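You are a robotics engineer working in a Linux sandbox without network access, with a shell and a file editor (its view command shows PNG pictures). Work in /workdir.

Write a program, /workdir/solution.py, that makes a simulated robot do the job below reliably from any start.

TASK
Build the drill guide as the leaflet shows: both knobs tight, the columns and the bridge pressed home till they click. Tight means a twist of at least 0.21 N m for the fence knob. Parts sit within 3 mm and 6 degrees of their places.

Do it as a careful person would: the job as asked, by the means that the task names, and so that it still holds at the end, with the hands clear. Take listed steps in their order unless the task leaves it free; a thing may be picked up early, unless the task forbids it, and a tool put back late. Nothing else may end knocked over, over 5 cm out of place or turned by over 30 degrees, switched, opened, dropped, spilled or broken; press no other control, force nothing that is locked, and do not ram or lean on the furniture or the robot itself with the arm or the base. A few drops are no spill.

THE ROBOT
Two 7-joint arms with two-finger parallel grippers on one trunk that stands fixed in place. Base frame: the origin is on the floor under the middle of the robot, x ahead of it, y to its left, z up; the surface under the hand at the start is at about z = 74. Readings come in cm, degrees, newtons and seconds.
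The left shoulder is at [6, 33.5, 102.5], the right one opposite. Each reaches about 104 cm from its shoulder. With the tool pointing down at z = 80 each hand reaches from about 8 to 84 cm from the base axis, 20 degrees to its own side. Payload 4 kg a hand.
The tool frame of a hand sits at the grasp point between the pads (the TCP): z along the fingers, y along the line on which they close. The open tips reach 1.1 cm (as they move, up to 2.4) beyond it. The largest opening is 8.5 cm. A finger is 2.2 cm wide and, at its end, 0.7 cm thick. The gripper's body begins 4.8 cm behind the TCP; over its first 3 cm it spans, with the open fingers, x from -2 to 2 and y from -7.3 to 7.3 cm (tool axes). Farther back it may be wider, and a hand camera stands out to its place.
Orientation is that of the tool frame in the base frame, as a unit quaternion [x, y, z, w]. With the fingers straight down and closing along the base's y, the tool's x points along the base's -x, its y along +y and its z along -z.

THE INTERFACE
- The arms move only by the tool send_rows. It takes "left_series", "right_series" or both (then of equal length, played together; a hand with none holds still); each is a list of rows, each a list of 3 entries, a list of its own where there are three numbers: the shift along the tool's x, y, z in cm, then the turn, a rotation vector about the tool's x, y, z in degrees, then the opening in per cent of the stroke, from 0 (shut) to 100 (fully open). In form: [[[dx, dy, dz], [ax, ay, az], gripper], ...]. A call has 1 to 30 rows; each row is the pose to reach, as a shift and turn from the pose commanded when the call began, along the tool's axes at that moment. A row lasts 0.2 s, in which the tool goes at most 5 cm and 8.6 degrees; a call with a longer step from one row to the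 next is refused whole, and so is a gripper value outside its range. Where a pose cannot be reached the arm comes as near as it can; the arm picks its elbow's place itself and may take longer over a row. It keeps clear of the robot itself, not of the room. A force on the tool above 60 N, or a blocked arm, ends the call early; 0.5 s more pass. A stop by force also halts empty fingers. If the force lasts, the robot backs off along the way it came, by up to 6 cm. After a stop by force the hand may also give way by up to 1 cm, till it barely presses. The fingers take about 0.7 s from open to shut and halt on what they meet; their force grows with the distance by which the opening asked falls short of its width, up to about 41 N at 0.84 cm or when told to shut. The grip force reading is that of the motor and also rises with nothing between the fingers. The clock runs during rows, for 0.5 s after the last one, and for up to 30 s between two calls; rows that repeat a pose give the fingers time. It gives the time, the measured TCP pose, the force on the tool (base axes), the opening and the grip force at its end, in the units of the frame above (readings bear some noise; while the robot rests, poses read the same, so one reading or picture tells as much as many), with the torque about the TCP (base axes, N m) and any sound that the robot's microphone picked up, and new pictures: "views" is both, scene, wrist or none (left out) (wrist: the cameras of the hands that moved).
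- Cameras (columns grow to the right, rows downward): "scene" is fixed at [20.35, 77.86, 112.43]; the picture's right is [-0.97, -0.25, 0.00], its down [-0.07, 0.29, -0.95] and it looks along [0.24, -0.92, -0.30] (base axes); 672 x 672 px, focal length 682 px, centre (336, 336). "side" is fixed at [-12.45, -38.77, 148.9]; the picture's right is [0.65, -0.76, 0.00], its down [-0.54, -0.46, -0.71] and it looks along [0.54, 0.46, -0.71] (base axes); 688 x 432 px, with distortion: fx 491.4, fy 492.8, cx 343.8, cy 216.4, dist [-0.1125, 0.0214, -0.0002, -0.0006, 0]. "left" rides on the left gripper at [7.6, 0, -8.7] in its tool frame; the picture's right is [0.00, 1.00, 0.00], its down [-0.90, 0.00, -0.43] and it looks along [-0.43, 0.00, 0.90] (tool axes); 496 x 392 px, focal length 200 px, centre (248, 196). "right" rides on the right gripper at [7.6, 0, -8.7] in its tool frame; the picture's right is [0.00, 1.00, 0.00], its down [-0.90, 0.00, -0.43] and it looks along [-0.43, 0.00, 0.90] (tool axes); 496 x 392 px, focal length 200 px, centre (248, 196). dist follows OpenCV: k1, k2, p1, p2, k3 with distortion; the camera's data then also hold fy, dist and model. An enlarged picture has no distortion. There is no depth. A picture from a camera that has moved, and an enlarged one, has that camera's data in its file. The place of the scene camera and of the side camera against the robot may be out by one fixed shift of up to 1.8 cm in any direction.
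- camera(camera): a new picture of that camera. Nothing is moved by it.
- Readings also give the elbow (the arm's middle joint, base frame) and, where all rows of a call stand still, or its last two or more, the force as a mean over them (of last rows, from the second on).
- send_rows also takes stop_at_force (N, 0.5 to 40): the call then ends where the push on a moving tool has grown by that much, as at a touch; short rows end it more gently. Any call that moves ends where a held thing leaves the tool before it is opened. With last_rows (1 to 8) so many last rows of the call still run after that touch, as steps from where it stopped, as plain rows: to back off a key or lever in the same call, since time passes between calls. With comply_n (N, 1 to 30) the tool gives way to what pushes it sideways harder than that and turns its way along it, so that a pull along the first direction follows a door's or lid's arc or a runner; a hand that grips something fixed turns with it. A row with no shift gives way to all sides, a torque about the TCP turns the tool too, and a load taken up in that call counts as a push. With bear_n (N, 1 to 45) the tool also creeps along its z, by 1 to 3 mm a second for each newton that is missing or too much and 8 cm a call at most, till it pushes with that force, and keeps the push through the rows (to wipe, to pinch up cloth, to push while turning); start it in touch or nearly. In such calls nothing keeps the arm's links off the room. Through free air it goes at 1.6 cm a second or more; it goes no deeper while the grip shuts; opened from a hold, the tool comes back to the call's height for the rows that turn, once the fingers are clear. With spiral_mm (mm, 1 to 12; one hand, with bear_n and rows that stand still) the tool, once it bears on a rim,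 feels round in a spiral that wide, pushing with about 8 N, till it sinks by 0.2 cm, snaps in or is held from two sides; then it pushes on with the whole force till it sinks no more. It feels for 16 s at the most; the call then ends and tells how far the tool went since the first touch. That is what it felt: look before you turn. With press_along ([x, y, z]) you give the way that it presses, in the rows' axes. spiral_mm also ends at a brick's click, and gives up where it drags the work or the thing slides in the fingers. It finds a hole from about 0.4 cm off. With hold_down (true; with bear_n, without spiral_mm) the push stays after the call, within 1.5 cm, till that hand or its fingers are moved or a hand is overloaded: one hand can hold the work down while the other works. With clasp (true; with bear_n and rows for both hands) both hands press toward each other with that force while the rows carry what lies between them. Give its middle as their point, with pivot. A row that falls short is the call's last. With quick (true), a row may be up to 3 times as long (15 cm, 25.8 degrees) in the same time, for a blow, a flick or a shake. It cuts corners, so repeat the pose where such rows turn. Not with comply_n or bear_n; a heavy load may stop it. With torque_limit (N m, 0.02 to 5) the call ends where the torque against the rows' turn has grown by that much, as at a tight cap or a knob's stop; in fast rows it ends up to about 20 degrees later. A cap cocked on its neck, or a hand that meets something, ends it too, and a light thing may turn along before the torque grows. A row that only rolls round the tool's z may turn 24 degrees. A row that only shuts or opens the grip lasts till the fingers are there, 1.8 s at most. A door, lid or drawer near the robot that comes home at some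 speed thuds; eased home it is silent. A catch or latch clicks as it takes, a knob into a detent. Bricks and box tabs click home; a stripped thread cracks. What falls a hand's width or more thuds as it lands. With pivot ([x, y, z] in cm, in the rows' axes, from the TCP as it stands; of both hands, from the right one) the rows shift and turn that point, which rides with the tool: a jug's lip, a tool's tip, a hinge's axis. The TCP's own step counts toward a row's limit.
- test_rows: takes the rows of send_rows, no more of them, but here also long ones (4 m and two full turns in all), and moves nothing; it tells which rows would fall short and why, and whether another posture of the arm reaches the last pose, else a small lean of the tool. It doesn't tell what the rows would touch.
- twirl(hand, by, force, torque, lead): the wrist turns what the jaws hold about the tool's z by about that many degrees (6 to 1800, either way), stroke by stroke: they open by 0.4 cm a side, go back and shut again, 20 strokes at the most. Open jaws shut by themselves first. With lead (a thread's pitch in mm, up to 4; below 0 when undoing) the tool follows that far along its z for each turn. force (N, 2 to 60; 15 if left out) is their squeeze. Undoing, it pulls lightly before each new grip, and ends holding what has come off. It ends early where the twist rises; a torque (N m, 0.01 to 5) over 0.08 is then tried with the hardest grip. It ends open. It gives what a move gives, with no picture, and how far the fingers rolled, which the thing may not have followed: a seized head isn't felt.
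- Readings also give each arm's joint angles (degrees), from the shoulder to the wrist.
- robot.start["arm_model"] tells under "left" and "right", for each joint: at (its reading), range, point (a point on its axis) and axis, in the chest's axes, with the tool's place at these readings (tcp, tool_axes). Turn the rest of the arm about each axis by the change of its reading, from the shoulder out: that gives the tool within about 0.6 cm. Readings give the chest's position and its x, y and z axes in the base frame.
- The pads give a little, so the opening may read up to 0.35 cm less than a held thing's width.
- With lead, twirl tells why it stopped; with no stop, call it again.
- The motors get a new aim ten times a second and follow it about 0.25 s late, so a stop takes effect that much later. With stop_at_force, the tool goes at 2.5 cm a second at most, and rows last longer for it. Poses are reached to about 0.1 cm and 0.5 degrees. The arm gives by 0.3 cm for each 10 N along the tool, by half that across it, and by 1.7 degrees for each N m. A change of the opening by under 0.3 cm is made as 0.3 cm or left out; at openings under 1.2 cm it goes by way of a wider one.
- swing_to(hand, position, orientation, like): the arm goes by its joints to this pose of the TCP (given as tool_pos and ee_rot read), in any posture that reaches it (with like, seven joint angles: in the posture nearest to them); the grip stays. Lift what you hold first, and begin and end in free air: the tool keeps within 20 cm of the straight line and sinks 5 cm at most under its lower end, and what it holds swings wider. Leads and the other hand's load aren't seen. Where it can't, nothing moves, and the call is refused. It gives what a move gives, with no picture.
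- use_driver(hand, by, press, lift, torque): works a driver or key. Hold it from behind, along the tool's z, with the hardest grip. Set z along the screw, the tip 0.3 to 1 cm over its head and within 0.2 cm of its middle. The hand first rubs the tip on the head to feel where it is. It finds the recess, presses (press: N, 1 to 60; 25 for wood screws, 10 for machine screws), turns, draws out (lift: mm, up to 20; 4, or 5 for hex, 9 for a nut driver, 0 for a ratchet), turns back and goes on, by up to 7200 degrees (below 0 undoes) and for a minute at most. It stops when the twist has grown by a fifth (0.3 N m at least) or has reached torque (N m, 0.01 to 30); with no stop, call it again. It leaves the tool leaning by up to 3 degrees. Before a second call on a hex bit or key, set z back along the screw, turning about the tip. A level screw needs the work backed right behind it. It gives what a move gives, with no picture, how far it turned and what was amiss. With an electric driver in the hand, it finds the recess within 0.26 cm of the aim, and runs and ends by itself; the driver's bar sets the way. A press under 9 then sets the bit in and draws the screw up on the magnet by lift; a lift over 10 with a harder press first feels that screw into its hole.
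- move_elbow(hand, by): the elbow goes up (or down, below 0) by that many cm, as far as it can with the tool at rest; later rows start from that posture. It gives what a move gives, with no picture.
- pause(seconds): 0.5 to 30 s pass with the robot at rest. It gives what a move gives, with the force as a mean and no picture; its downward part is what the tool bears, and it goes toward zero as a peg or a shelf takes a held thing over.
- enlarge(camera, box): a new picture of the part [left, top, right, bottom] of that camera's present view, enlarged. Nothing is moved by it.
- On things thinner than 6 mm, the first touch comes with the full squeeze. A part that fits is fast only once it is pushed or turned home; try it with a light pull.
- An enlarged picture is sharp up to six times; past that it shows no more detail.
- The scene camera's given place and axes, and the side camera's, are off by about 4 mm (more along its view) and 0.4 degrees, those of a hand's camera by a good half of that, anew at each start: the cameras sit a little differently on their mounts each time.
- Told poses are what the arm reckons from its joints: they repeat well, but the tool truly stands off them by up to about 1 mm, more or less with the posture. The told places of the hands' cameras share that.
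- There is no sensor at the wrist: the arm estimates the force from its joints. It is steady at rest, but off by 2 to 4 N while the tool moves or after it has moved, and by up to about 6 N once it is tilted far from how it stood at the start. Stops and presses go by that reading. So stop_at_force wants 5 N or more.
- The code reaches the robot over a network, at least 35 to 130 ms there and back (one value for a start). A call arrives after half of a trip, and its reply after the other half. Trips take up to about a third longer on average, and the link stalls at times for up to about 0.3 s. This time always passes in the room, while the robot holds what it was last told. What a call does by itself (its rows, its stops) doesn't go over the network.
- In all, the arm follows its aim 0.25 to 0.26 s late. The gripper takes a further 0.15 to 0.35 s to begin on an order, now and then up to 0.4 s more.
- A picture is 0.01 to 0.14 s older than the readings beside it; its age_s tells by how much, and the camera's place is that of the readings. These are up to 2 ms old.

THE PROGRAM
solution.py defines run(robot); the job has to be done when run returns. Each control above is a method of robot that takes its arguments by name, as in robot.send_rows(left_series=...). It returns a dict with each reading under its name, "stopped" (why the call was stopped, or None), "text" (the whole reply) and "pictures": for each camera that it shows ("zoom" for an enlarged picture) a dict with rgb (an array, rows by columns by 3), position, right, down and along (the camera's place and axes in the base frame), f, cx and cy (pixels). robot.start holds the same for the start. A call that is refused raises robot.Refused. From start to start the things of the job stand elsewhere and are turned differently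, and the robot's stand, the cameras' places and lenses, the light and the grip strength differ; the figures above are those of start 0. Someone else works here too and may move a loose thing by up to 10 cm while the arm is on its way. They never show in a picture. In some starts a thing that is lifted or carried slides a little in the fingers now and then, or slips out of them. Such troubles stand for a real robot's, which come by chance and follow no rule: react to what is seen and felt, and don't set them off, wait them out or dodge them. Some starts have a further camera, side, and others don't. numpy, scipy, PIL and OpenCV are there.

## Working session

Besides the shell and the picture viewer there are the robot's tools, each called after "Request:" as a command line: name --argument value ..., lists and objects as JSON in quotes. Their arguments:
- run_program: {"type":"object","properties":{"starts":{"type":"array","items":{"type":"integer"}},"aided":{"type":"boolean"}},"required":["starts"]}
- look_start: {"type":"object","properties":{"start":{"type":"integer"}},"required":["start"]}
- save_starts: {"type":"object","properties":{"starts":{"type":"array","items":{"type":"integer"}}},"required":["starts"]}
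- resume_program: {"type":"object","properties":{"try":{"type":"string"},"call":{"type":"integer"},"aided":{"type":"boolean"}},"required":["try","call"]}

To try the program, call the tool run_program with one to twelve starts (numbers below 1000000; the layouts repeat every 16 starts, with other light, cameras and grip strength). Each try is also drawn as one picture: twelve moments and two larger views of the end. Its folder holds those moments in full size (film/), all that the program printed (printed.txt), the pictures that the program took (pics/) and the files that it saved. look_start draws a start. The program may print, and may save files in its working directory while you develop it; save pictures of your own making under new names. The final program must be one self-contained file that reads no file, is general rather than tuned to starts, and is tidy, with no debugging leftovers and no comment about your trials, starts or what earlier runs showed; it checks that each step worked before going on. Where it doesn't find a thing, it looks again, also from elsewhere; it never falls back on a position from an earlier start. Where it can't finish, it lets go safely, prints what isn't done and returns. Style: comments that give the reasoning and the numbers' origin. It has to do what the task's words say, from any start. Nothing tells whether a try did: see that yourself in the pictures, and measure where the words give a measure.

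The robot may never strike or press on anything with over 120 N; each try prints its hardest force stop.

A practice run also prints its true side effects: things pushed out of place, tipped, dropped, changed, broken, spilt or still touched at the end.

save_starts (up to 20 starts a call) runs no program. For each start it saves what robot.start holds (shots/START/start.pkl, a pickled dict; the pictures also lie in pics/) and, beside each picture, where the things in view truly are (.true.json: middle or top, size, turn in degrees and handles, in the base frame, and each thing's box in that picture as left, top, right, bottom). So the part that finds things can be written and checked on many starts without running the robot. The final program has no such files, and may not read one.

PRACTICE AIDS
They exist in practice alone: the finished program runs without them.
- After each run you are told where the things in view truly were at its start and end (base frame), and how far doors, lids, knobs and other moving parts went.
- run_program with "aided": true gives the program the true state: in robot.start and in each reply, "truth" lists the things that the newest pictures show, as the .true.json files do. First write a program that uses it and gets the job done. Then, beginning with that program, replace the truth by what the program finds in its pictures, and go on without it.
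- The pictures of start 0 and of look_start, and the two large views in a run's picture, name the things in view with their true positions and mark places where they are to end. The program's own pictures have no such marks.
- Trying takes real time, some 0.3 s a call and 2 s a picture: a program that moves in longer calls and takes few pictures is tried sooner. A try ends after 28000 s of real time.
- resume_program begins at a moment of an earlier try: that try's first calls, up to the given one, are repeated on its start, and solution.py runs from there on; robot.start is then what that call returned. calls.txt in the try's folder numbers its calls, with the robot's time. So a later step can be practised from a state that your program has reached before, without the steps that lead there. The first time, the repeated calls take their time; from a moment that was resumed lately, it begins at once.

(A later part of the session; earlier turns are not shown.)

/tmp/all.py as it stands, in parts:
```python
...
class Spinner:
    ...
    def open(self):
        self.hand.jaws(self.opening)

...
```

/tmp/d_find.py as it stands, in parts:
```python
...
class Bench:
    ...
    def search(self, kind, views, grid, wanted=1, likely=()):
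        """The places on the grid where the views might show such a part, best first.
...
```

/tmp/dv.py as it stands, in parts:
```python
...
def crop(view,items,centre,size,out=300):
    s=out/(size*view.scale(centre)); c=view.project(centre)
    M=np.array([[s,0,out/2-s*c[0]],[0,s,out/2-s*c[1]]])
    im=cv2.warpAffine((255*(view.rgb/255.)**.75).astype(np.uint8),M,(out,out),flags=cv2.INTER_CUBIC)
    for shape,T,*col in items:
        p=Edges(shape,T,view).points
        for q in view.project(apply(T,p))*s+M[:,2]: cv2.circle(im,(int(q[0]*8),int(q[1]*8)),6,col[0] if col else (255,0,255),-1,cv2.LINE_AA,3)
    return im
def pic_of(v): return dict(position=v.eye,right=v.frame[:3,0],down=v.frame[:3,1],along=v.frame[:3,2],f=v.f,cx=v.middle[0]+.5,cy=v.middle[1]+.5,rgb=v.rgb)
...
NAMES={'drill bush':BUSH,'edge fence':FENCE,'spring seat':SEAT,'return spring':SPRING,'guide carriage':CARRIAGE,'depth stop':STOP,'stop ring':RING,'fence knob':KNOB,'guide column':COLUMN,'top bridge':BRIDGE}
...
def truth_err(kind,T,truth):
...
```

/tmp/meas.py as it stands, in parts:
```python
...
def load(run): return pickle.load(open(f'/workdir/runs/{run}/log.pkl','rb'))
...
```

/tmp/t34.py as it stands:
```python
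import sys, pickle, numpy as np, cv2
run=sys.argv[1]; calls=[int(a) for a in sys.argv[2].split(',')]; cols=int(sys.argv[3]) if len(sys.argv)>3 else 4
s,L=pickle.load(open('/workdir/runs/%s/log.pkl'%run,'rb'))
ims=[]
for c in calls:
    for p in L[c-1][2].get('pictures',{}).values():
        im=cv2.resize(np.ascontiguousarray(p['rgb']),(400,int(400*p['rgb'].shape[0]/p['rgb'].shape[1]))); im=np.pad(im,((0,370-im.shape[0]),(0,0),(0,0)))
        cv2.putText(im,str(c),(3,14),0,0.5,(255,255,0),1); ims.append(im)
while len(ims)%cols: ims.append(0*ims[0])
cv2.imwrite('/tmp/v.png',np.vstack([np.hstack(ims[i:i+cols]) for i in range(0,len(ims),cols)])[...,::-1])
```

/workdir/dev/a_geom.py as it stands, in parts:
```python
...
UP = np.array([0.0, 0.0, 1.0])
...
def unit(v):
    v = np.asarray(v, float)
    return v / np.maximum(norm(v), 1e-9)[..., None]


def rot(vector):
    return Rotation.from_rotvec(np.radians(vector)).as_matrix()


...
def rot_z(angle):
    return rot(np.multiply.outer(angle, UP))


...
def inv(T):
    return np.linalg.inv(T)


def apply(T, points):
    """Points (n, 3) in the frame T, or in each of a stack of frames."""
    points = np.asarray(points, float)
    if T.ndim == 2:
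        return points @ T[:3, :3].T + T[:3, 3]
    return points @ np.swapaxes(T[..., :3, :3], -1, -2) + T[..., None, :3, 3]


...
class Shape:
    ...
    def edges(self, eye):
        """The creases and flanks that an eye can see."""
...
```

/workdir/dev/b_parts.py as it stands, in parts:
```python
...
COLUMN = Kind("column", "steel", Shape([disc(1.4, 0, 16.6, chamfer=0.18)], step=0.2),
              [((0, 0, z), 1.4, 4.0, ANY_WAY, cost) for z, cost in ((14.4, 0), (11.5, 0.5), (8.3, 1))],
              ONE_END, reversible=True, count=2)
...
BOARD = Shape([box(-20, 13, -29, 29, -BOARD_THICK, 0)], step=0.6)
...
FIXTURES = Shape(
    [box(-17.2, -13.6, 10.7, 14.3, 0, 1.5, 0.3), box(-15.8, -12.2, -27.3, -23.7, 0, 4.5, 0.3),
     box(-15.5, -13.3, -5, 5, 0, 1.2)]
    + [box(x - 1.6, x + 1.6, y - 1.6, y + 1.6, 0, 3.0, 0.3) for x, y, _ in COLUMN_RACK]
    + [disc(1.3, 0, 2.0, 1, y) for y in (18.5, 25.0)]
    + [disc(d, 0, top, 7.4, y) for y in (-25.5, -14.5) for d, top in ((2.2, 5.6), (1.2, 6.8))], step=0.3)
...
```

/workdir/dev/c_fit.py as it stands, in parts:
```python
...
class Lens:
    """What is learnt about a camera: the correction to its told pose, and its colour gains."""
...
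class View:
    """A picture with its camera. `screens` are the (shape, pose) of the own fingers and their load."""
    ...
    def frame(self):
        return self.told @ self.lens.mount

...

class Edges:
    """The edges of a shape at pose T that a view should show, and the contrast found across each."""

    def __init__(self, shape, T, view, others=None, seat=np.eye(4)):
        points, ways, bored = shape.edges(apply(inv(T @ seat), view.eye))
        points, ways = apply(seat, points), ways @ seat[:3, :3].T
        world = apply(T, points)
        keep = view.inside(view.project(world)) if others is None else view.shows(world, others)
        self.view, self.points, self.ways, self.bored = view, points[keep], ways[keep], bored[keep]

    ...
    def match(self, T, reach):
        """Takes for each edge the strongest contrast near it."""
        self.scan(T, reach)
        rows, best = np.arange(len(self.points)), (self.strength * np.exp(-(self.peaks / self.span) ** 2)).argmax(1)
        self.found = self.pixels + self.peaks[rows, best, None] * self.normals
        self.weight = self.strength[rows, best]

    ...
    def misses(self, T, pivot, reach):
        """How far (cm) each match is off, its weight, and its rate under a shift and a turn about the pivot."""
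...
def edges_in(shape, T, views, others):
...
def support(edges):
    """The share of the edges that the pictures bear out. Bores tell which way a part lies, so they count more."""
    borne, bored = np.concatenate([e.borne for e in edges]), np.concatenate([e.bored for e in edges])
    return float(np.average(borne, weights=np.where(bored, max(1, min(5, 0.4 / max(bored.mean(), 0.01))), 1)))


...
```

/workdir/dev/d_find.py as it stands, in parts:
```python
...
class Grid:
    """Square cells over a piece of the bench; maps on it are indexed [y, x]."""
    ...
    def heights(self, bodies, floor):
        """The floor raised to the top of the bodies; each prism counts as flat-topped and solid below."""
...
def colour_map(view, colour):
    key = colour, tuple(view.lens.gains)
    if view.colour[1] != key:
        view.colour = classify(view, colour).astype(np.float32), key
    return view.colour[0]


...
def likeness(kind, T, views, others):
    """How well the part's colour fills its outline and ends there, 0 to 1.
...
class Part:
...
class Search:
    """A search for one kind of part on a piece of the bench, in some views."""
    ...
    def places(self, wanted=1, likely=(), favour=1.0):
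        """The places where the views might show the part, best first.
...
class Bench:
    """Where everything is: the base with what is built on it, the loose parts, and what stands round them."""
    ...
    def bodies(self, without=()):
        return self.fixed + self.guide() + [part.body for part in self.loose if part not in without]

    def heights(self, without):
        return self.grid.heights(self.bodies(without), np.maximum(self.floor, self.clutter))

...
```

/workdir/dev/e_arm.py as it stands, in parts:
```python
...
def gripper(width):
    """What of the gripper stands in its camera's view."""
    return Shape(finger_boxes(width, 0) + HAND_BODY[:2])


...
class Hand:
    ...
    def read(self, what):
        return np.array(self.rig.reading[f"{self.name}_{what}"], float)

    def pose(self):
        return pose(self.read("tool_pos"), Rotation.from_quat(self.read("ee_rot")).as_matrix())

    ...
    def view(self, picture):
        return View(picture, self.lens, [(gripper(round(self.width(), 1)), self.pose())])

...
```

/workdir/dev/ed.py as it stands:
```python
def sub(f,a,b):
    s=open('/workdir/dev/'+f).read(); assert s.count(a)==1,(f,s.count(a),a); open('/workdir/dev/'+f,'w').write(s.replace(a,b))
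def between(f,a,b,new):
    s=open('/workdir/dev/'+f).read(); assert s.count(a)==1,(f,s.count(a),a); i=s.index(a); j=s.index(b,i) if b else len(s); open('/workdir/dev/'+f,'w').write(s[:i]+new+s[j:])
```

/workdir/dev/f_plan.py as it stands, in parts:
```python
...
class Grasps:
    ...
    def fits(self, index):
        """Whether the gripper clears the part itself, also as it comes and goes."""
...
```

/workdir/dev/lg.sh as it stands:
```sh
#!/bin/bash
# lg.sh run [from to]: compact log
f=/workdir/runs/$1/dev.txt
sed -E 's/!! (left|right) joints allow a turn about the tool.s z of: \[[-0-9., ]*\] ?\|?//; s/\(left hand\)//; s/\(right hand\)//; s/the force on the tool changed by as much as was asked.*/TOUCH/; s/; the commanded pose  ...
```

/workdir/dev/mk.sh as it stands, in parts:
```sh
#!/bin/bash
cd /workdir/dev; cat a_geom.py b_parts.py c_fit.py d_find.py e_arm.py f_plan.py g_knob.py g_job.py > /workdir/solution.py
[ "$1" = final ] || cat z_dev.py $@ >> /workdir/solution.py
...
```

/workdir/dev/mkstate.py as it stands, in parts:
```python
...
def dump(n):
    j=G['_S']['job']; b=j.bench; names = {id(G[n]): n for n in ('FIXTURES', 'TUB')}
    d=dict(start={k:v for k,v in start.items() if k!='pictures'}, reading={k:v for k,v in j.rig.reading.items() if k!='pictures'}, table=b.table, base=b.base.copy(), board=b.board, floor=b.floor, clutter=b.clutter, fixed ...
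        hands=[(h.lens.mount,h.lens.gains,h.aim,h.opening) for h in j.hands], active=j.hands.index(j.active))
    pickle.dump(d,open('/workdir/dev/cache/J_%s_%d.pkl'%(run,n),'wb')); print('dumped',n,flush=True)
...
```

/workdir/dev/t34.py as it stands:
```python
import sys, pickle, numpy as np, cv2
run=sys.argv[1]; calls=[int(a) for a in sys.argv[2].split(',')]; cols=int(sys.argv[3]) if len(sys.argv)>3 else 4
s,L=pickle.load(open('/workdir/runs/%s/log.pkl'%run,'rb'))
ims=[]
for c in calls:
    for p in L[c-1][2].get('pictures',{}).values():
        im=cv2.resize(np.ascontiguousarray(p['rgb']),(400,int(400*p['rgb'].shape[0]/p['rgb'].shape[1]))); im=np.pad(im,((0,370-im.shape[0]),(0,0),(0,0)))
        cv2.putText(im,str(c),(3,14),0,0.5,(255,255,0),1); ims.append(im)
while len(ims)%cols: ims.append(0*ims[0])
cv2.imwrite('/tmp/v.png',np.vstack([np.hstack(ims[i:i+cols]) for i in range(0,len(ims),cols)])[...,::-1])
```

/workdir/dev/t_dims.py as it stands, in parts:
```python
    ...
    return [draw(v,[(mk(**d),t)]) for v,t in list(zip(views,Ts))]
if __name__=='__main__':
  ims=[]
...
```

```bash
cd /workdir/dev; ./lg.sh 034_start109 635 644 | cut -c1-170; ./lg.sh 034_start109 644 4000 | grep -v " \. [lr] " | grep -v " fit " | awk '!/inspect column/ || /ERR \[ ?-?0\.[0-9]* +-?0\.[0-9]* +-?0\.[0-9]* *\]/' | grep -v "overview\|recover\|find_guide" | cut -c1-170 | head -60; python3 t34.py 034_start109 224,226,229,231,233,636 3
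```

```text
 635 1454.0 inspect column [-1.18 23.45 0.72] tilt 91 yaw -93 score 0.31 ERR [0.02 0.08 0. ] tilt 91/90 from [-1.27 23.05 0.99] 0.34 (4s)
 635 1454.0 plan_for left False cost 4.6 gap 0.30 drop 0.0 lean 13 3 held [ 0.45 -0. 2.18] goal [-9.94 5.65 0.66] 90 (21s)
 636 1454.0 . l 29 [-1.87 24.64 5.87] F [-0.6, -0.7, 1.2] Mz 0.13 w 1.99 0.0 [11, 36, 8, 106, -30, 38, 19] 
 637 1485.3 fit take 1 shift [0.02 0. 0.01] turn [-0. 0.42 0. ] support 0.37 ERR [0.04 0.08 0.02] tilt 91/90
 637 1485.3 scored take 1 0.26 shift [0.02 0. 0.01] turn 0.4 ERR [0.04 0.08 0.02] tilt 91/90
 637 1485.3 fit take 4 shift [ 0.01 -0. 0. ] turn [0. 0.09 0.04] support 0.39 ERR [0.02 0.08 0.01] tilt 91/90
 638 1485.3 . l 2 [-1.86 24.63 5.9 ] F [-0.7, -0.8, 1.3] Mz 0.12 w 1.99 0.1 [11, 36, 8, 106, -30, 38, 19] 
 639 1486.6 . l 8 {'saf': 6.0} [-1.72 23.95 2.98] F [-1.0, -1.1, -0.3] Mz 0.1 w 1.99 0.0 [10, 40, 6, 107, -32, 33, 20] 
 640 1488.8 . l 1 [-1.74 23.92 2.98] F [-1.3, -1.7, -0.2] Mz 0.07 w 1.36 43.6 [10, 40, 6, 107, -32, 33, 20] 
 641 1490.0 . l 2 [-1.91 23.98 4.83] F [0.9, -5.2, -3.8] Mz -0.25 w 1.36 44.1 [10, 37, 7, 107, -31, 36, 19] 
 642 1491.1 . l 2 [-1.91 24.03 4.86] F [-2.3, -9.1, -2.2] Mz -0.32 w 1.33 43.9 [10, 37, 7, 106, -30, 36, 20] 
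 642 1492.1 >> lay_down
 643 1492.1 . l 16 [-1.73 24.79 11.08] F [0.1, -1.7, 0.5] Mz -0.02 w 0.0 35.7 [13, 31, 10, 104, -26, 45, 14] stopped in row 3 : the held thing left the tool; the commande
 643 1493.3 TROUBLE travel the column has left the fingers 
 643 1493.3 >> recover
 643 1493.3 >> find_guide
 644 1493.3 . l 10 [-1.73 2.52 17.51] F [-0.9, -1.1, -0.3] Mz -0.02 w 0.0 35.0 [38, 41, 2, 67, 0, 74, 23] 
 651 1508.8 inspect column [-2.82 20.69 0.41] tilt 91 yaw 92 score 0.32 ERR [ 0.08 0.12 -0.31] tilt 91/90 from [-1.15 24.25 0.76] 1.00 (4s)
 657 1524.8 inspect column [-2.87 20.43 0.8 ] tilt 91 yaw 102 score 0.22 ERR [ 0.03 -0.14 0.08] tilt 91/90 from [-2.82 20.69 0.41] 0.32 (6s)
 813 1910.1 inspect column [-2.95 20.2 1.02] tilt 90 yaw 68 score 0.24 ERR [-0.05 -0.36 0.3 ] tilt 90/90 from [ 1.26 19.32 8.48] 0.32 (5s)
 819 1928.8 inspect column [-2.97 20.69 0.67] tilt 89 yaw -70 score 0.27 ERR [-0.07 0.12 -0.05] tilt 89/90 from [-2.95 20.2 1.02] 0.24 (5s)
 827 1951.1 inspect column [-2.69 21.08 1.03] tilt 90 yaw 83 score 0.31 ERR [0.21 0.51 0.31] tilt 90/90 from [ 1.54 26.5 8.28] 0.26 (4s)
 833 1965.9 inspect column [-2.95 20.64 0.77] tilt 90 yaw 81 score 0.36 ERR [-0.06 0.08 0.05] tilt 90/90 from [-2.69 21.08 1.03] 0.31 (5s)
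 833 1965.9 plan_for left False cost 6.5 gap 0.25 drop 0.0 lean 20 15 held [ 6.34 -0. 0.77] goal [-17.2 -19.17 0.66] 90 (23s)
 836 2004.0 scored take 1 0.22 shift [0.01 0. 0.01] turn 0.3 ERR [-0.04 0.08 0.07] tilt 90/90
 839 2009.2 TROUBLE take the fingers met something on their way to the column 
 853 2041.9 inspect column [-2.97 20.43 0.85] tilt 89 yaw 46 score 0.17 ERR [-0.07 -0.14 0.13] tilt 89/90 from [-10.44 20.65 8.04] 0.23 (5s)
 869 2087.5 inspect column [-2.8 20.37 1.53] tilt 91 yaw 83 score 0.17 ERR [ 0.1 -0.2 0.81] tilt 91/90 from [-2.94 20.85 0.42] 0.35 (4s)
 881 2116.3 inspect column [-3.51 20.34 0.86] tilt 89 yaw 101 score 0.19 ERR [-0.61 -0.23 0.14] tilt 89/90 from [ 4.32 20.15 8.12] 0.19 (5s)
 965 2319.3 inspect column [-3.08 20.33 0.87] tilt 89 yaw 63 score 0.17 ERR [-0.18 -0.24 0.15] tilt 89/90 from [ 1.52 18.58 8.33] 0.27 (5s)
 971 2336.8 inspect column [-2.68 20.34 1.25] tilt 90 yaw 81 score 0.18 ERR [ 0.22 -0.22 0.53] tilt 90/90 from [-3.08 20.33 0.87] 0.17 (5s)
1008 2434.8 inspect column [-2.86 20.71 0.52] tilt 90 yaw 82 score 0.30 ERR [ 0.03 0.15 -0.2 ] tilt 90/90 from [ 3.05 29.55 0.25] 0.29 
1014 2447.0 inspect column [-2.87 20.63 0.75] tilt 90 yaw 86 score 0.19 ERR [0.03 0.06 0.03] tilt 90/90 from [-2.86 20.71 0.52] 0.30 (6s)
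1029 2483.5 inspect column [-2.82 20.22 0.72] tilt 92 yaw -126 score 0.15 ERR [ 0.08 -0.35 -0. ] tilt 92/90 from [-10.03 21.8 8.2 ] 0.20 (4s)
1035 2500.5 inspect column [-2.99 20.69 0.64] tilt 91 yaw 2 score 0.20 ERR [-0.09 0.12 -0.08] tilt 91/90 from [-2.82 20.22 0.72] 0.15 (5s)
1049 2536.3 inspect column [-2.98 20.25 0.93] tilt 90 yaw 89 score 0.21 ERR [-0.08 -0.32 0.21] tilt 90/90 from [ 7.73 17.8 8.03] 0.24 (5s)
1100 2676.0 inspect column [-2.96 20.62 0.63] tilt 89 yaw 64 score 0.19 ERR [-0.06 0.05 -0.09] tilt 89/90 from [-4.6 20.49 1.14] 0.21 (5s)
1122 2741.3 inspect column [-3.02 20.57 0.63] tilt 89 yaw 65 score 0.20 ERR [-0.13 -0. -0.09] tilt 89/90 from [-0.72 19.91 0.95] 0.23 (5s)
1158 2847.5 inspect column [-2.74 20.54 0.32] tilt 90 yaw 83 score 0.24 ERR [ 0.15 -0.03 -0.4 ] tilt 90/90 from [ 5.11 27.09 0.95] 0.21 (4s)
1170 2877.4 inspect column [-2.98 20.25 0.95] tilt 91 yaw 95 score 0.21 ERR [-0.08 -0.32 0.24] tilt 91/90 from [ 4.78 20.07 8.27] 0.18 (5s)
1298 3196.9 plan_for right True cost 6.2 gap 0.80 drop 0.0 lean 39 58 held [ 3.15 -0. 0.63] goal [ 1.33 5.53 17.81] 180 (27s)
1300 3230.4 scored take 1 0.02 shift [0.09 0.02 0.02] turn 1.0 ERR [-22.26 -12.07 -9.34] tilt 88/0
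1300 3230.4 TROUBLE take the column is no longer where it was seen 
1363 3352.5 inspect column [-2.95 20.36 1.12] tilt 92 yaw 111 score 0.16 ERR [-0.06 -0.21 0.4 ] tilt 92/90 from [-8.3 21.32 8.21] 0.19 (4s)
1528 3768.7 inspect column [-2.88 20.63 0.71] tilt 90 yaw 87 score 0.22 ERR [ 0.02 0.06 -0. ] tilt 90/90 from [-1.44 21.05 1.82] 0.23 (5s)
1598 3964.8 inspect column [-2.83 20.87 0.67] tilt 89 yaw 81 score 0.21 ERR [ 0.07 0.3 -0.05] tilt 89/90 from [ 1.56 26.36 8.27] 0.25 (4s)
1605 3985.4 inspect column [-2.84 20.63 0.75] tilt 91 yaw 94 score 0.21 ERR [0.06 0.06 0.03] tilt 91/90 from [-2.83 20.87 0.67] 0.21 (5s)
1613 4007.1 inspect column [-2.9 20.99 1.19] tilt 88 yaw 79 score 0.23 ERR [-0. 0.42 0.47] tilt 88/90 from [ 9.4 18.67 8.28] 0.28 
1620 4024.2 inspect column [-2.93 20.61 0.77] tilt 90 yaw 81 score 0.24 ERR [-0.03 0.04 0.05] tilt 90/90 from [-2.9 20.99 1.19] 0.23 (5s)
1640 4075.8 inspect column [-2.82 20.71 0.58] tilt 90 yaw 85 score 0.25 ERR [ 0.07 0.14 -0.14] tilt 90/90 from [ 0.55 29.61 0.44] 0.21 (5s)
1648 4097.7 inspect column [-3.09 20.26 1.18] tilt 91 yaw 80 score 0.23 ERR [-0.19 -0.31 0.46] tilt 91/90 from [ 9.4 25.17 8.39] 0.29 (3s)
1660 4127.6 inspect column [-2.95 20.24 0.97] tilt 90 yaw 129 score 0.19 ERR [-0.05 -0.33 0.25] tilt 90/90 from [ 4.21 19.52 8.27] 0.25 (5s)
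1660 4127.6 plan_for NONE (18s)
1660 4127.6 plan_drag right [-21.21 -42.74 2.73] (array([15., -0., 0.]), np.float64(160.0)) [-2.17 -1.25 0. ] (9s)
1814 4517.7 inspect column [-3.03 20.35 0.82] tilt 91 yaw 78 score 0.18 ERR [-0.14 -0.22 0.1 ] tilt 91/90 from [-1.75 13.96 8.63] 0.13 (5s)
1921 4792.9 inspect column [-2.99 20.38 0.69] tilt 90 yaw -90 score 0.15 ERR [-0.09 -0.19 -0.03] tilt 90/90 from [-7.44 19.97 8.34] 0.24 (4s)
1955 4876.0 inspect column [-2.98 20.59 0.75] tilt 90 yaw 76 score 0.21 ERR [-0.09 0.02 0.03] tilt 90/90 from [-0.66 29.84 -0.58] 0.21 (6s)
1970 4913.4 inspect column [-3.11 20.23 0.86] tilt 88 yaw 57 score 0.20 ERR [-0.21 -0.33 0.14] tilt 88/90 from [ 4.09 17.4 8.51] 0.23 (5s)
1991 4966.0 inspect column [-2.88 20.66 0.36] tilt 90 yaw 88 score 0.27 ERR [ 0.01 0.09 -0.36] tilt 90/90 from [ 1.73 31.57 7.16] 0.14 (4s)
2005 5004.9 inspect column [-2.83 20.93 0.68] tilt 90 yaw -103 score 0.26 ERR [ 0.06 0.36 -0.04] tilt 90/90 from [ 9.19 24.89 8.32] 0.28 (3s)
2019 5038.5 inspect column [-2.87 20.68 0.63] tilt 89 yaw 122 score 0.18 ERR [ 0.02 0.12 -0.09] tilt 89/90 from [ 0.01 19.48 8.48] 0.19 (4s)
2019 5038.5 plan_for left True cost 0.8 gap 0.80 drop 0.0 lean 5 7 held [-0.8 0. 7.55] goal [1.39 5.38 1.21] 0 
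2021 5048.4 scored take 1 0.23 shift [-0.12 -0.02 0.01] turn 0.4 ERR [-29.03 -6.94 -2.43] tilt 3/0
2025 5054.6 TROUBLE take the fingers closed to 3.0 cm, not on the column 
2146 5346.0 inspect column [-2.82 20.34 1.01] tilt 90 yaw 149 score 0.15 ERR [ 0.07 -0.23 0.29] tilt 90/90 from [-10.53 20.36 7.97] 0.27 (4s)
2166 5400.8 inspect column [-2.79 20.42 0.8 ] tilt 92 yaw -135 score 0.17 ERR [ 0.11 -0.15 0.08] tilt 92/90 from [-10.7 20.68 8.56] 0.23 (4s)
2172 5417.9 inspect column [-2.86 20.62 0.76] tilt 90 yaw -120 score 0.21 ERR [0.03 0.06 0.04] tilt 90/90 from [-2.79 20.42 0.8 ] 0.17 (5s)
2188 5459.3 inspect column [-2.83 20.81 0.41] tilt 91 yaw 10 score 0.17 ERR [ 0.06 0.24 -0.3 ] tilt 91/90 from [-0.23 19.83 0.82] 0.22 (5s)
2303 5775.6 inspect column [-2.93 20.74 0.57] tilt 91 yaw 55 score 0.18 ERR [-0.04 0.17 -0.15] tilt 91/90 from [-6.22 17.94 8.25] 0.24 (4s)
2323 5829.1 inspect column [-2.73 20.94 0.73] tilt 88 yaw 93 score 0.18 ERR [0.16 0.37 0.01] tilt 88/90 from [-4.54 29.6 1.32] 0.22 (6s)
2329 5844.6 inspect column [-2.9 20.65 0.79] tilt 90 yaw -133 score 0.21 ERR [-0. 0.09 0.07] tilt 90/90 from [-2.73 20.94 0.73] 0.18 (4s)
2367 5937.9 inspect column [-2.94 20.22 1.07] tilt 90 yaw 81 score 0.24 ERR [-0.05 -0.34 0.35] tilt 90/90 from [ 9.14 24.91 8.36] 0.69 (4s)
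2389 5995.0 inspect column [-3.02 20.25 1.13] tilt 89 yaw 55 score 0.24 ERR [-0.12 -0.32 0.41] tilt 89/90 from [ 8.57 18.87 8.27] 0.20 (3s)
2402 6030.8 inspect column [-2.96 20.24 1.11] tilt 88 yaw 16 score 0.19 ERR [-0.07 -0.32 0.39] tilt 88/90 from [ 3.76 19.61 8.1 ] 0.25 (5s)
2411 6057.0 plan_for NONE (11s)
2411 6057.0 plan_drag right [24.74 0.43 3.14] (array([ 7.5 , -12.99, 0. ]), np.float64(-100.0)) [-3.5 0. 0. ] (5s)
2497 6267.0 inspect column [-3. 20.27 0.74] tilt 89 yaw 175 score 0.25 ERR [-0.11 -0.29 0.02] tilt 89/90 from [ 8.59 18.52 8.28] 0.45 (4s)
```

View /tmp/v.png

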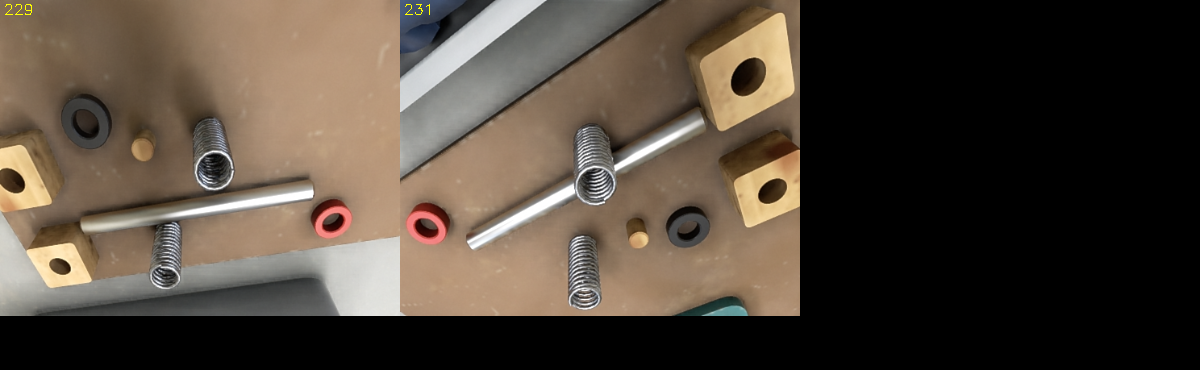

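```bash
cd /workdir/dev; export OMP_NUM_THREADS=1; ls cache | grep "^D_"; cat t39.py | head -45; grep -l "DROP column\|column has left" ../runs/*/dev.txt; for f in $(grep -l "DROP column\|column has left" ../runs/*/dev.txt); do echo $f $(grep "inspect column" $f | grep -E "ERR \[ ?-?0\.[0-9]* +-?0\.[0-9]* +-?0\.[0-9]* *\] tilt +(8|9|10)[0-9]/(8|9|10)[0-9]" | head -5 | sed -E 's/^ *([0-9]+).*score ([0-9.]+).*/\1:\2/'); done
```

```text
D_027_start54.pkl
D_027_start58.pkl
D_027_start59.pkl
D_027_start60.pkl
D_027_start62.pkl
D_027_start63.pkl
"""Dumps the state at each inspect / find_parts of logged runs to cache/D_run.pkl"""
import pickle, sys, numpy as np
class Stop(BaseException): pass
for run in sys.argv[1:]:
    start, log = pickle.load(open('/workdir/runs/%s/log.pkl' % run, 'rb'))
    G = {'__name__': 'offline'}
    exec(compile(open('/workdir/runs/%s/solution.py' % run).read(), 'sol', 'exec'), G)
    G['_say'] = lambda *a: None
    out = []
    def vw(v):
        f = v.told
        return dict(pic=dict(position=f[:3,3], right=f[:3,0], down=f[:3,1], along=f[:3,2], f=v.f, cx=v.middle[0]+.5, cy=v.middle[1]+.5, rgb=v.rgb), mount=v.lens.mount, gains=v.lens.gains, tool=v.screens[0][1], width=2*(v.screens[0][0].solids[1].centre[1]-v.screens[0][0].solids[1].core[1]))
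    def state(b):
        names = {id(G[n]): n for n in ('FIXTURES', 'TUB')}
        return dict(base=b.base.copy(), board=b.board, fixed=[(names[id(s)], T) for s, T in b.fixed], loose=[(p.kind.name, p.T, p.score) for p in b.loose], built=[(k.name, T) for k, T in b.built])
    def truth():
        T = {}
        return [t for t in log[r.n - 1][2].get('truth', []) if 'centre' in t]
    ins, fp = G['Job'].inspect, G['Bench'].find_parts
    def inspect(j, s, seat):
        sT = s.T.copy(); p = ins(j, s, seat)
        out.append(dict(what='inspect', n=r.n, kind=s.kind.name, suspect=sT, score=s.score, seat=seat, views=[vw(v) for v in j.views], got=(p.T.copy(), p.score), truth=truth(), **state(j.bench))); return p
    def find_parts(b, kinds, views, rejected=()):
        if r.n > 45: out.append(dict(what='find', n=r.n, kind=[k.name for k in kinds], views=[vw(v) for v in views], truth=truth(), **state(b)))
        return fp(b, kinds, views, rejected)
    G['Job'].inspect, G['Bench'].find_parts = inspect, find_parts
    class R:
        class Refused(Exception): pass
        n = 0
        def __getattr__(s, name):
            def f(**k):
                if s.n >= len(log) or sum(o['what']=='inspect' for o in out) > 16: raise Stop()
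                nm, kk, rr = log[s.n]; s.n += 1
                assert nm == name, (s.n, nm, name)
                return rr
            return f
    r = R(); r.start = start
    try: G['run'](r)
    except Stop: pass
    b = G['_S']['job'].bench
    pickle.dump(dict(start=start, floor=b.floor, clutter=b.clutter, cases=out), open('cache/D_%s.pkl' % run, 'wb')); print(run, len(out), flush=True)
../runs/027_start59/dev.txt
../runs/027_start62/dev.txt
../runs/027_start63/dev.txt
../runs/028_start68/dev.txt
../runs/028_start70/dev.txt
../runs/028_start74/dev.txt
../runs/028_start75/dev.txt
../runs/028_start76/dev.txt
../runs/029_start79/dev.txt
../runs/029_start92/dev.txt
../runs/031_start100/dev.txt
../runs/031_start106/dev.txt
../runs/031_start107/dev.txt
../runs/034_start106/dev.txt
../runs/034_start108/dev.txt
../runs/034_start109/dev.txt
../runs/034_start110/dev.txt
../runs/034_start111/dev.txt
../runs/027_start59/dev.txt
../runs/027_start62/dev.txt
../runs/027_start63/dev.txt
../runs/028_start68/dev.txt
../runs/028_start70/dev.txt
../runs/028_start74/dev.txt 374:0.56 380:0.58 398:0.28 404:0.33 432:0.43
../runs/028_start75/dev.txt
../runs/028_start76/dev.txt
../runs/029_start79/dev.txt 423:0.28
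../runs/029_start92/dev.txt
../runs/031_start100/dev.txt
../runs/031_start106/dev.txt 243:0.32 259:0.32 265:0.29 275:0.44 282:0.33
../runs/031_start107/dev.txt 195:0.40 201:0.42
../runs/034_start106/dev.txt 249:0.41 256:0.45
../runs/034_start108/dev.txt
../runs/034_start109/dev.txt 174:0.36 180:0.47 227:0.37 234:0.21 393:0.34
../runs/034_start110/dev.txt
../runs/034_start111/dev.txt
```

```bash
cd /workdir/dev; export OMP_NUM_THREADS=1; cat > t50.py <<'E'
from dv import *
import re
CASES={'028_start74':[374,380,398,404,432],'029_start79':[423],'031_start106':[243,259,265,275,282],'031_start107':[195,201],'034_start106':[249,256],'034_start109':[174,180,227,234,393,651,657,
  247,252,260,301,314,329,567,588,530]}
out=[]
for run,calls in CASES.items():
    txt=open('/workdir/runs/%s/dev.txt'%run).read()
    num=lambda s:[float(x) for x in re.findall(r'-?\d+\.?\d*(?:e[-+]\d+)?',s)]
    sv=re.search(r'survey \[(.*?)\] yaw (\S+) board \[(.*?)\]',txt); base=pose(num(sv[1]),rot_z(float(sv[2]))); board=pose(num(sv[3]))
    M=[num(l) for l in re.findall(r'mount (.*)',txt)[:2]]
    s,L=pickle.load(open('/workdir/runs/%s/log.pkl'%run,'rb'))
    marks=[int(m) for m in re.findall(r'^ *(\d+) +\S+ (?:inspect|fit measure_guide|>> overview|TROUBLE)',txt,re.M)]
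    for c in calls:
        prev=max(m for m in marks if m<c); V=[]
        for n,k,r in L[prev:c]:
            if n=='enlarge':
                nm=k['camera']; m=M[nm=='right']
                V.append(dict(pic=r['pictures']['zoom'],mount=pose(m[:3],rot(m[3:6])),gains=np.array(m[6:9],np.float32),tool=pose(r[nm+'_tool_pos'],Rotation.from_quat(r[nm+'_ee_rot']).as_matrix()),width=r[nm+'_gripper_width']))
        line=re.search(r'^ *%d +\S+ inspect column \[(.*?)\] tilt (\S+) yaw (\S+) score (\S+)'%c,txt,re.M)
        out.append(dict(run=run,call=c,views=V[-3:],base=base,board=board,truth=[t for t in L[c-1][2]['truth'] if 'centre' in t],at=base[:3,3]+num(line[1]),score=float(line[4])))
    del L
pickle.dump(out,open('cache/cols.pkl','wb'))
for c in out: print(c['run'],c['call'],len(c['views']),c['score'])
print([t for t in out[0]['truth'] if t['name']=='guide column'])
E
timeout 500 python3 t50.py
```

```text
Traceback (most recent call last):
  File "/workdir/dev/t50.py", line 18, in <module>
    V.append(dict(pic=r['pictures']['zoom'],mount=pose(m[:3],rot(m[3:6])),gains=np.array(m[6:9],np.float32),tool=pose(r[nm+'_tool_pos'],Rotation.from_quat(r[nm+'_ee_rot']).as_matrix()),width=r[nm+'_gripper_width']))
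                                                                                                                      ~^^^^^^^^^^^^^^^^
KeyError: 'left_tool_pos'
```

```bash
cd /workdir/dev; export OMP_NUM_THREADS=1; python3 - <<'E'
s=open('t50.py').read()
s=s.replace("for n,k,r in L[prev:c]:","for n,k,r in L[prev-3:c]:\n            R.update({a:b for a,b in r.items() if a.startswith(('left','right'))}) if isinstance(r,dict) else 0\n            r={**R,**r} if isinstance(r,dict) else r").replace("out=[]","out=[]; R={}")
s=s.replace("for n,k,r in L[prev-3:c]:","for i,(n,k,r) in list(enumerate(L))[prev-3:c]:").replace("if n=='enlarge':","if n=='enlarge' and i>=prev:")
open('t50.py','w').write(s)
E
timeout 500 python3 t50.py
```

```text
028_start74 374 3 0.56
028_start74 380 3 0.58
028_start74 398 3 0.28
028_start74 404 3 0.33
028_start74 432 3 0.43
029_start79 423 3 0.28
031_start106 243 3 0.32
031_start106 259 3 0.32
031_start106 265 3 0.29
031_start106 275 3 0.44
031_start106 282 3 0.33
031_start107 195 3 0.4
031_start107 201 3 0.42
034_start106 249 3 0.41
034_start106 256 3 0.45
034_start109 174 3 0.36
034_start109 180 3 0.47
034_start109 227 3 0.37
034_start109 234 3 0.21
034_start109 393 3 0.34
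034_start109 651 3 0.32
034_start109 657 3 0.22
034_start109 247 3 0.26
034_start109 252 2 0.29
034_start109 260 3 0.24
034_start109 301 3 0.28
034_start109 314 2 0.31
034_start109 329 3 0.2
034_start109 567 3 0.33
034_start109 588 3 0.29
034_start109 530 3 0.26
[{'name': 'guide column', 'centre': [40.6, 3.0, 77.1], 'size': [1.4, 1.4, 16.6], 'yaw': 169.0, 'tilt': 90, 'foot_top_z': [76.1, 78.1]}, {'name': 'guide column', 'centre': [44.0, 1.5, 84.7], 'size': [1.4, 1.4, 16.6], 'yaw': -57.0, 'tilt': 0, 'foot_top_z': [76.4, 93.0]}]
```

```bash
cd /workdir/dev; export OMP_NUM_THREADS=1; cat > t51.py <<'E'
from dv import *
def cases():
    for c in pickle.load(open('cache/cols.pkl','rb')):
        b=Bench(74.); b.base,b.board=c['base'],c['board']; b.table=b.board[2,3]-1.2; b.floor=b.grid.heights([(BOARD,b.board)],b.table); b.fixed=[(FIXTURES,b.board)]
        for t in c['truth']:
            k=NAMES.get(t['name'])
            if k and k.round and t['tilt']<5: b.loose.append(Part(k,pose(np.array(t['centre'])-k.height/2*UP)))
        V=[]
        for v in c['views']:
            l=Lens(); l.mount,l.gains=v['mount'],v['gains']; V.append(View(v['pic'],l,[(gripper(round(abs(v['width']),1)),v['tool'])]))
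        yield c,b,V
def best(c,b,V):
    return Search(b,COLUMN,V,Grid(c['at']-COLUMN.radius-3,c['at']+COLUMN.radius+3,0.2)).places()
if __name__=='__main__':
    ims=[]; fits=[]
    for c,b,V in cases():
        P=best(c,b,V)
        if not P: print(c['run'],c['call'],'none'); fits.append(None); continue
        p=P[0]; fits.append(p.T)
        e=edges_in(COLUMN.shape,p.T,V,b.bodies())
        for x in e: x.match(p.T,.07); x.misses(p.T,p.middle,.07)
        print(c['run'],c['call'],'was %.2f now %.2f'%(c['score'],p.score),'supp %.2f like %.2f'%(support(e) if e else 0,likeness(COLUMN,p.T,V,b.bodies())),truth_err(COLUMN,p.T,c['truth'])[1],flush=True)
        if c['call'] in (234,657,265,252):
            for v in V[:3]:
                a=crop(v,[(COLUMN.shape,p.T)],p.middle,20,330); v2=View(dict(pic_of(v),rgb=np.repeat((255*colour_map(v,'steel')).astype(np.uint8)[...,None],3,2)),Lens())
                ims.append(np.vstack([a[65:265],crop(v2,[],p.middle,20,330)[65:265]]))
    pickle.dump(fits,open('cache/colfits.pkl','wb'))
    while len(ims)%4: ims.append(0*ims[0])
    cv2.imwrite('/tmp/v.png',np.vstack([np.hstack(ims[i:i+4]) for i in range(0,len(ims),4)])[...,::-1])
E
timeout 570 python3 t51.py
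```

```text
028_start74 374 was 0.56 now 0.47 supp 0.55 like 0.70 -- [-0.22 -2.8   0.26] tilt  87/ 90
028_start74 380 was 0.58 now 0.42 supp 0.48 like 0.76 -- [-0.5  -2.26  0.  ] tilt  90/ 90
028_start74 398 was 0.28 now 0.26 supp 0.29 like 0.03 -- [-6.83 -1.77  7.57] tilt   0/ 90
028_start74 404 was 0.33 now 0.33 supp 0.46 like 0.51 OK [ 0.06  0.15 -0.08] tilt  89/ 90
028_start74 432 was 0.43 now 0.46 supp 0.52 like 0.77 OK [-0.12  0.03 -0.06] tilt  89/ 90
029_start79 423 was 0.28 now 0.27 supp 0.35 like 0.58 -- [ 0.42  2.24 -0.17] tilt  89/ 90
031_start106 243 was 0.32 now 0.31 supp 0.49 like 0.67 OK [ 0.07 -0.15 -0.46] tilt  90/ 90
031_start106 259 was 0.32 now 0.28 supp 0.36 like 0.01 -- [ 2.74 -6.64  7.68] tilt   0/ 90
031_start106 265 was 0.29 now 0.30 supp 0.35 like 0.74 OK [0.16 0.2  0.01] tilt  90/ 90
031_start106 275 was 0.44 now 0.37 supp 0.43 like 0.74 OK [-0.13 -0.15  0.17] tilt  90/ 90
031_start106 282 was 0.33 now 0.29 supp 0.36 like 0.67 OK [0.24 0.24 0.2 ] tilt  89/ 90
031_start107 195 was 0.40 now 0.41 supp 0.52 like 0.62 OK [-0.01 -0.02  0.03] tilt  81/ 81
031_start107 201 was 0.42 now 0.45 supp 0.57 like 0.62 OK [-0.01  0.    0.02] tilt  81/ 81
034_start106 249 was 0.41 now 0.39 supp 0.50 like 0.67 OK [ 0.09 -0.   -0.37] tilt  90/ 90
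034_start106 256 was 0.45 now 0.28 supp 0.42 like 0.68 OK [ 0.07 -0.04 -0.41] tilt  90/ 90
034_start109 174 was 0.36 now 0.39 supp 0.46 like 0.71 OK [-0.06  0.03 -0.13] tilt  88/ 90
034_start109 180 was 0.47 now 0.47 supp 0.57 like 0.68 OK [-0.07  0.06 -0.1 ] tilt  90/ 90
034_start109 227 was 0.37 now 0.37 supp 0.48 like 0.59 OK [ 0.09 -0.29  0.15] tilt  89/ 90
034_start109 234 was 0.21 now 0.21 supp 0.33 like 0.40 OK [ 0.04 -0.27  0.08] tilt  88/ 90
034_start109 393 was 0.34 now 0.35 supp 0.44 like 0.61 OK [ 0.05 -0.24  0.14] tilt  89/ 90
034_start109 651 was 0.32 now 0.37 supp 0.46 like 0.63 OK [ 0.04 -0.03 -0.04] tilt  89/ 90
034_start109 657 was 0.22 now 0.21 supp 0.30 like 0.50 OK [ 0.02 -0.19  0.1 ] tilt  89/ 90
034_start109 247 was 0.26 now 0.23 supp 0.38 like 0.35 -- [23.25 13.67 -9.92] tilt  89/  0
034_start109 252 was 0.29 now 0.28 supp 0.44 like 0.39 -- [ 23.59   6.58 -10.02] tilt  90/  0
034_start109 260 was 0.24 now 0.24 supp 0.40 like 0.37 -- [23.81  1.81 -9.96] tilt  90/  0
034_start109 301 was 0.28 now 0.26 supp 0.43 like 0.37 -- [23.53  7.38 -9.92] tilt  90/  0
034_start109 314 was 0.31 now 0.31 supp 0.46 like 0.47 -- [ 24.34  -8.96 -10.05] tilt  90/  0
034_start109 329 was 0.20 now 0.28 supp 0.44 like 0.40 -- [24.78 -8.83 -9.77] tilt  89/  0
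034_start109 567 was 0.33 now 0.33 supp 0.45 like 0.53 -- [ 3.32 15.11 -0.82] tilt  89/ 90
034_start109 588 was 0.29 now 0.15 supp 0.26 like 0.33 -- [-22.43 -32.64 -10.08] tilt  89/  0
034_start109 530 was 0.26 now 0.26 supp 0.29 like 0.00 -- [-15.28   6.75  -1.25] tilt   0/  0
```

View /tmp/v.png

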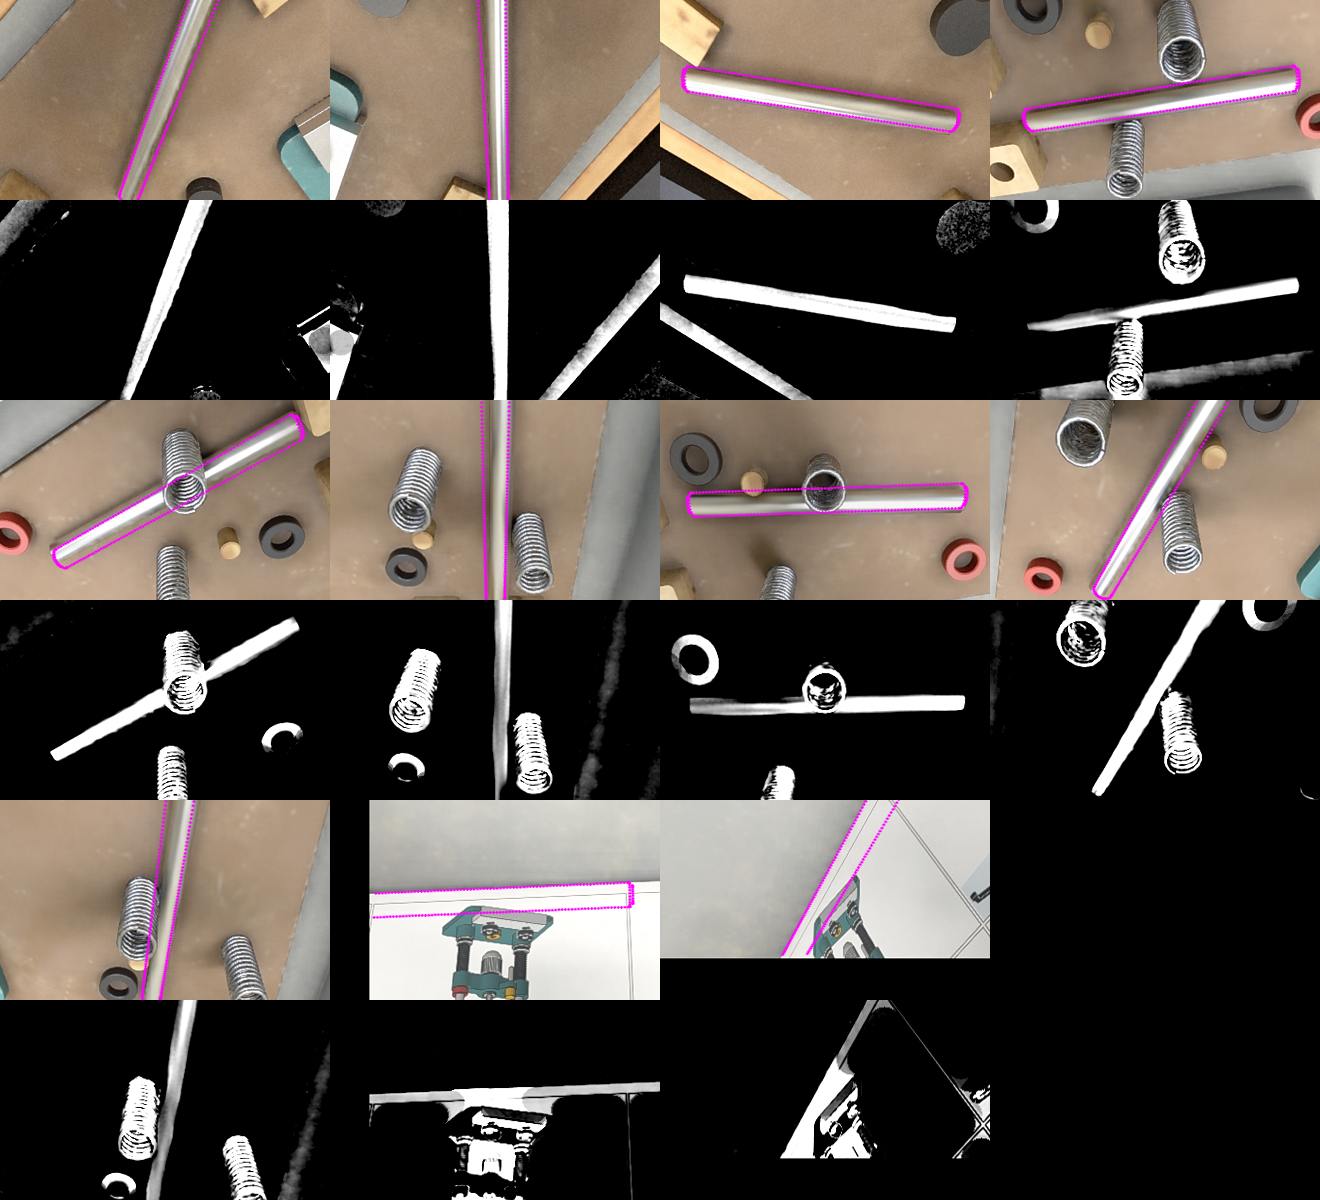

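```bash
cd /workdir/dev; export OMP_NUM_THREADS=1; cat > /tmp/e5.py <<'E'
from ed import *
sub('c_fit.py','''class Edges:
''','''def horizons(eye, up):
    """Points on the borders of the light streak along a lying column, for an eye in the column's frame.

    Its outline hardly shows, as its sides mirror the board. It mirrors the room where it faces within 45 degrees
    of half way between the eye and straight up.
    """
    half_way = unit(unit(eye * [1, 1, 0]) + unit(up * [1, 1, 0]))
    rod = COLUMN.shape.solids[0]
    return np.array([rod.radius * rot_z(side) @ half_way + z * UP
                     for side in (-45, 45) for z in np.arange(rod.z0 + 0.3, rod.z1 - 0.2, COLUMN.shape.step)])


class Edges:
''')
sub('c_fit.py','''        points, ways, bored = shape.edges(apply(inv(T @ seat), view.eye))
''','''        eye = apply(inv(T @ seat), view.eye)
        points, ways, bored = shape.edges(eye)
        if shape is COLUMN.shape and abs(T[2, 2]) < 0.5:
            ends, streak = abs(ways[:, 2]) < 0.5, horizons(eye, T[2, :3])
            points, ways = np.vstack([points[ends], streak]), np.vstack([ways[ends], np.tile(UP, (len(streak), 1))])
            bored = np.zeros(len(points), bool)
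''')
E
cp c_fit.py /tmp/c_fit.bak; PYTHONPATH=. python3 /tmp/e5.py; timeout 570 python3 t51.py
```

```text
028_start74 374 was 0.56 now 0.50 supp 0.58 like 0.70 -- [-0.2  -2.77  0.14] tilt  87/ 90
028_start74 380 was 0.58 now 0.42 supp 0.49 like 0.75 OK [ 0.15  0.12 -0.17] tilt  89/ 90
028_start74 398 was 0.28 now 0.27 supp 0.40 like 0.45 OK [ 0.12  0.09 -0.13] tilt  88/ 90
028_start74 404 was 0.33 now 0.30 supp 0.42 like 0.52 OK [0.06 0.07 0.03] tilt  90/ 90
028_start74 432 was 0.43 now 0.45 supp 0.52 like 0.76 OK [ 0.23  0.21 -0.06] tilt  89/ 90
029_start79 423 was 0.28 now 0.36 supp 0.47 like 0.58 OK [ 0.08 -0.11 -0.03] tilt  90/ 90
031_start106 243 was 0.32 now 0.38 supp 0.46 like 0.69 OK [ 0.17  0.02 -0.12] tilt  89/ 90
031_start106 259 was 0.32 now 0.35 supp 0.41 like 0.71 OK [-0.    0.08  0.  ] tilt  90/ 90
031_start106 265 was 0.29 now 0.45 supp 0.50 like 0.80 OK [-0.01  0.09 -0.11] tilt  90/ 90
031_start106 275 was 0.44 now 0.42 supp 0.50 like 0.72 OK [ 0.13  0.17 -0.22] tilt  89/ 90
031_start106 282 was 0.33 now 0.44 supp 0.48 like 0.83 OK [-0.01  0.09 -0.06] tilt  90/ 90
031_start107 195 was 0.40 now 0.32 supp 0.39 like 0.66 OK [-0.01  0.09 -0.06] tilt  82/ 81
031_start107 201 was 0.42 now 0.27 supp 0.38 like 0.50 OK [-0.07 -0.2  -0.23] tilt  81/ 81
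034_start106 249 was 0.41 now 0.40 supp 0.34 like 0.76 OK [ 0.14  0.12 -0.06] tilt  89/ 90
034_start106 256 was 0.45 now 0.39 supp 0.45 like 0.73 OK [ 0.09 -0.01 -0.03] tilt  90/ 90
034_start109 174 was 0.36 now 0.37 supp 0.46 like 0.66 OK [ 0.09 -0.01  0.  ] tilt  89/ 90
034_start109 180 was 0.47 now 0.35 supp 0.41 like 0.73 OK [ 0.03 -0.01  0.01] tilt  90/ 90
034_start109 227 was 0.37 now 0.41 supp 0.46 like 0.77 OK [-0.09 -0.07 -0.03] tilt  89/ 90
034_start109 234 was 0.21 now 0.29 supp 0.38 like 0.57 OK [-0.09 -0.02  0.05] tilt  90/ 90
034_start109 393 was 0.34 now 0.35 supp 0.41 like 0.70 OK [-0.2   0.11 -0.3 ] tilt  90/ 90
034_start109 651 was 0.32 now 0.32 supp 0.41 like 0.59 OK [ 0.03 -0.17 -0.07] tilt  89/ 90
034_start109 657 was 0.22 now 0.29 supp 0.39 like 0.57 OK [-0.1  -0.04  0.05] tilt  90/ 90
034_start109 247 was 0.26 now 0.24 supp 0.36 like 0.42 -- [ 23.06  13.39 -10.21] tilt  90/  0
034_start109 252 was 0.29 now 0.28 supp 0.42 like 0.52 -- [ 23.4    6.59 -10.38] tilt  90/  0
034_start109 260 was 0.24 now 0.25 supp 0.39 like 0.42 -- [ 23.13  13.01 -10.31] tilt  90/  0
034_start109 301 was 0.28 now 0.28 supp 0.43 like 0.43 -- [ 23.38   6.61 -10.28] tilt  90/  0
034_start109 314 was 0.31 now 0.28 supp 0.38 like 0.53 -- [ 24.01  -6.6  -10.26] tilt  90/  0
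034_start109 329 was 0.20 now 0.29 supp 0.42 like 0.45 -- [ 24.36  -4.61 -10.15] tilt  89/  0
034_start109 567 was 0.33 now 0.30 supp 0.39 like 0.58 -- [ 1.75 -0.12 -0.03] tilt  89/ 90
034_start109 588 was 0.29 now 0.09 supp 0.12 like 0.04 -- [-18.1  -38.39  -2.16] tilt   2/  0
034_start109 530 was 0.26 now 0.26 supp 0.29 like 0.00 -- [-15.28   6.75  -1.25] tilt   0/  0
```

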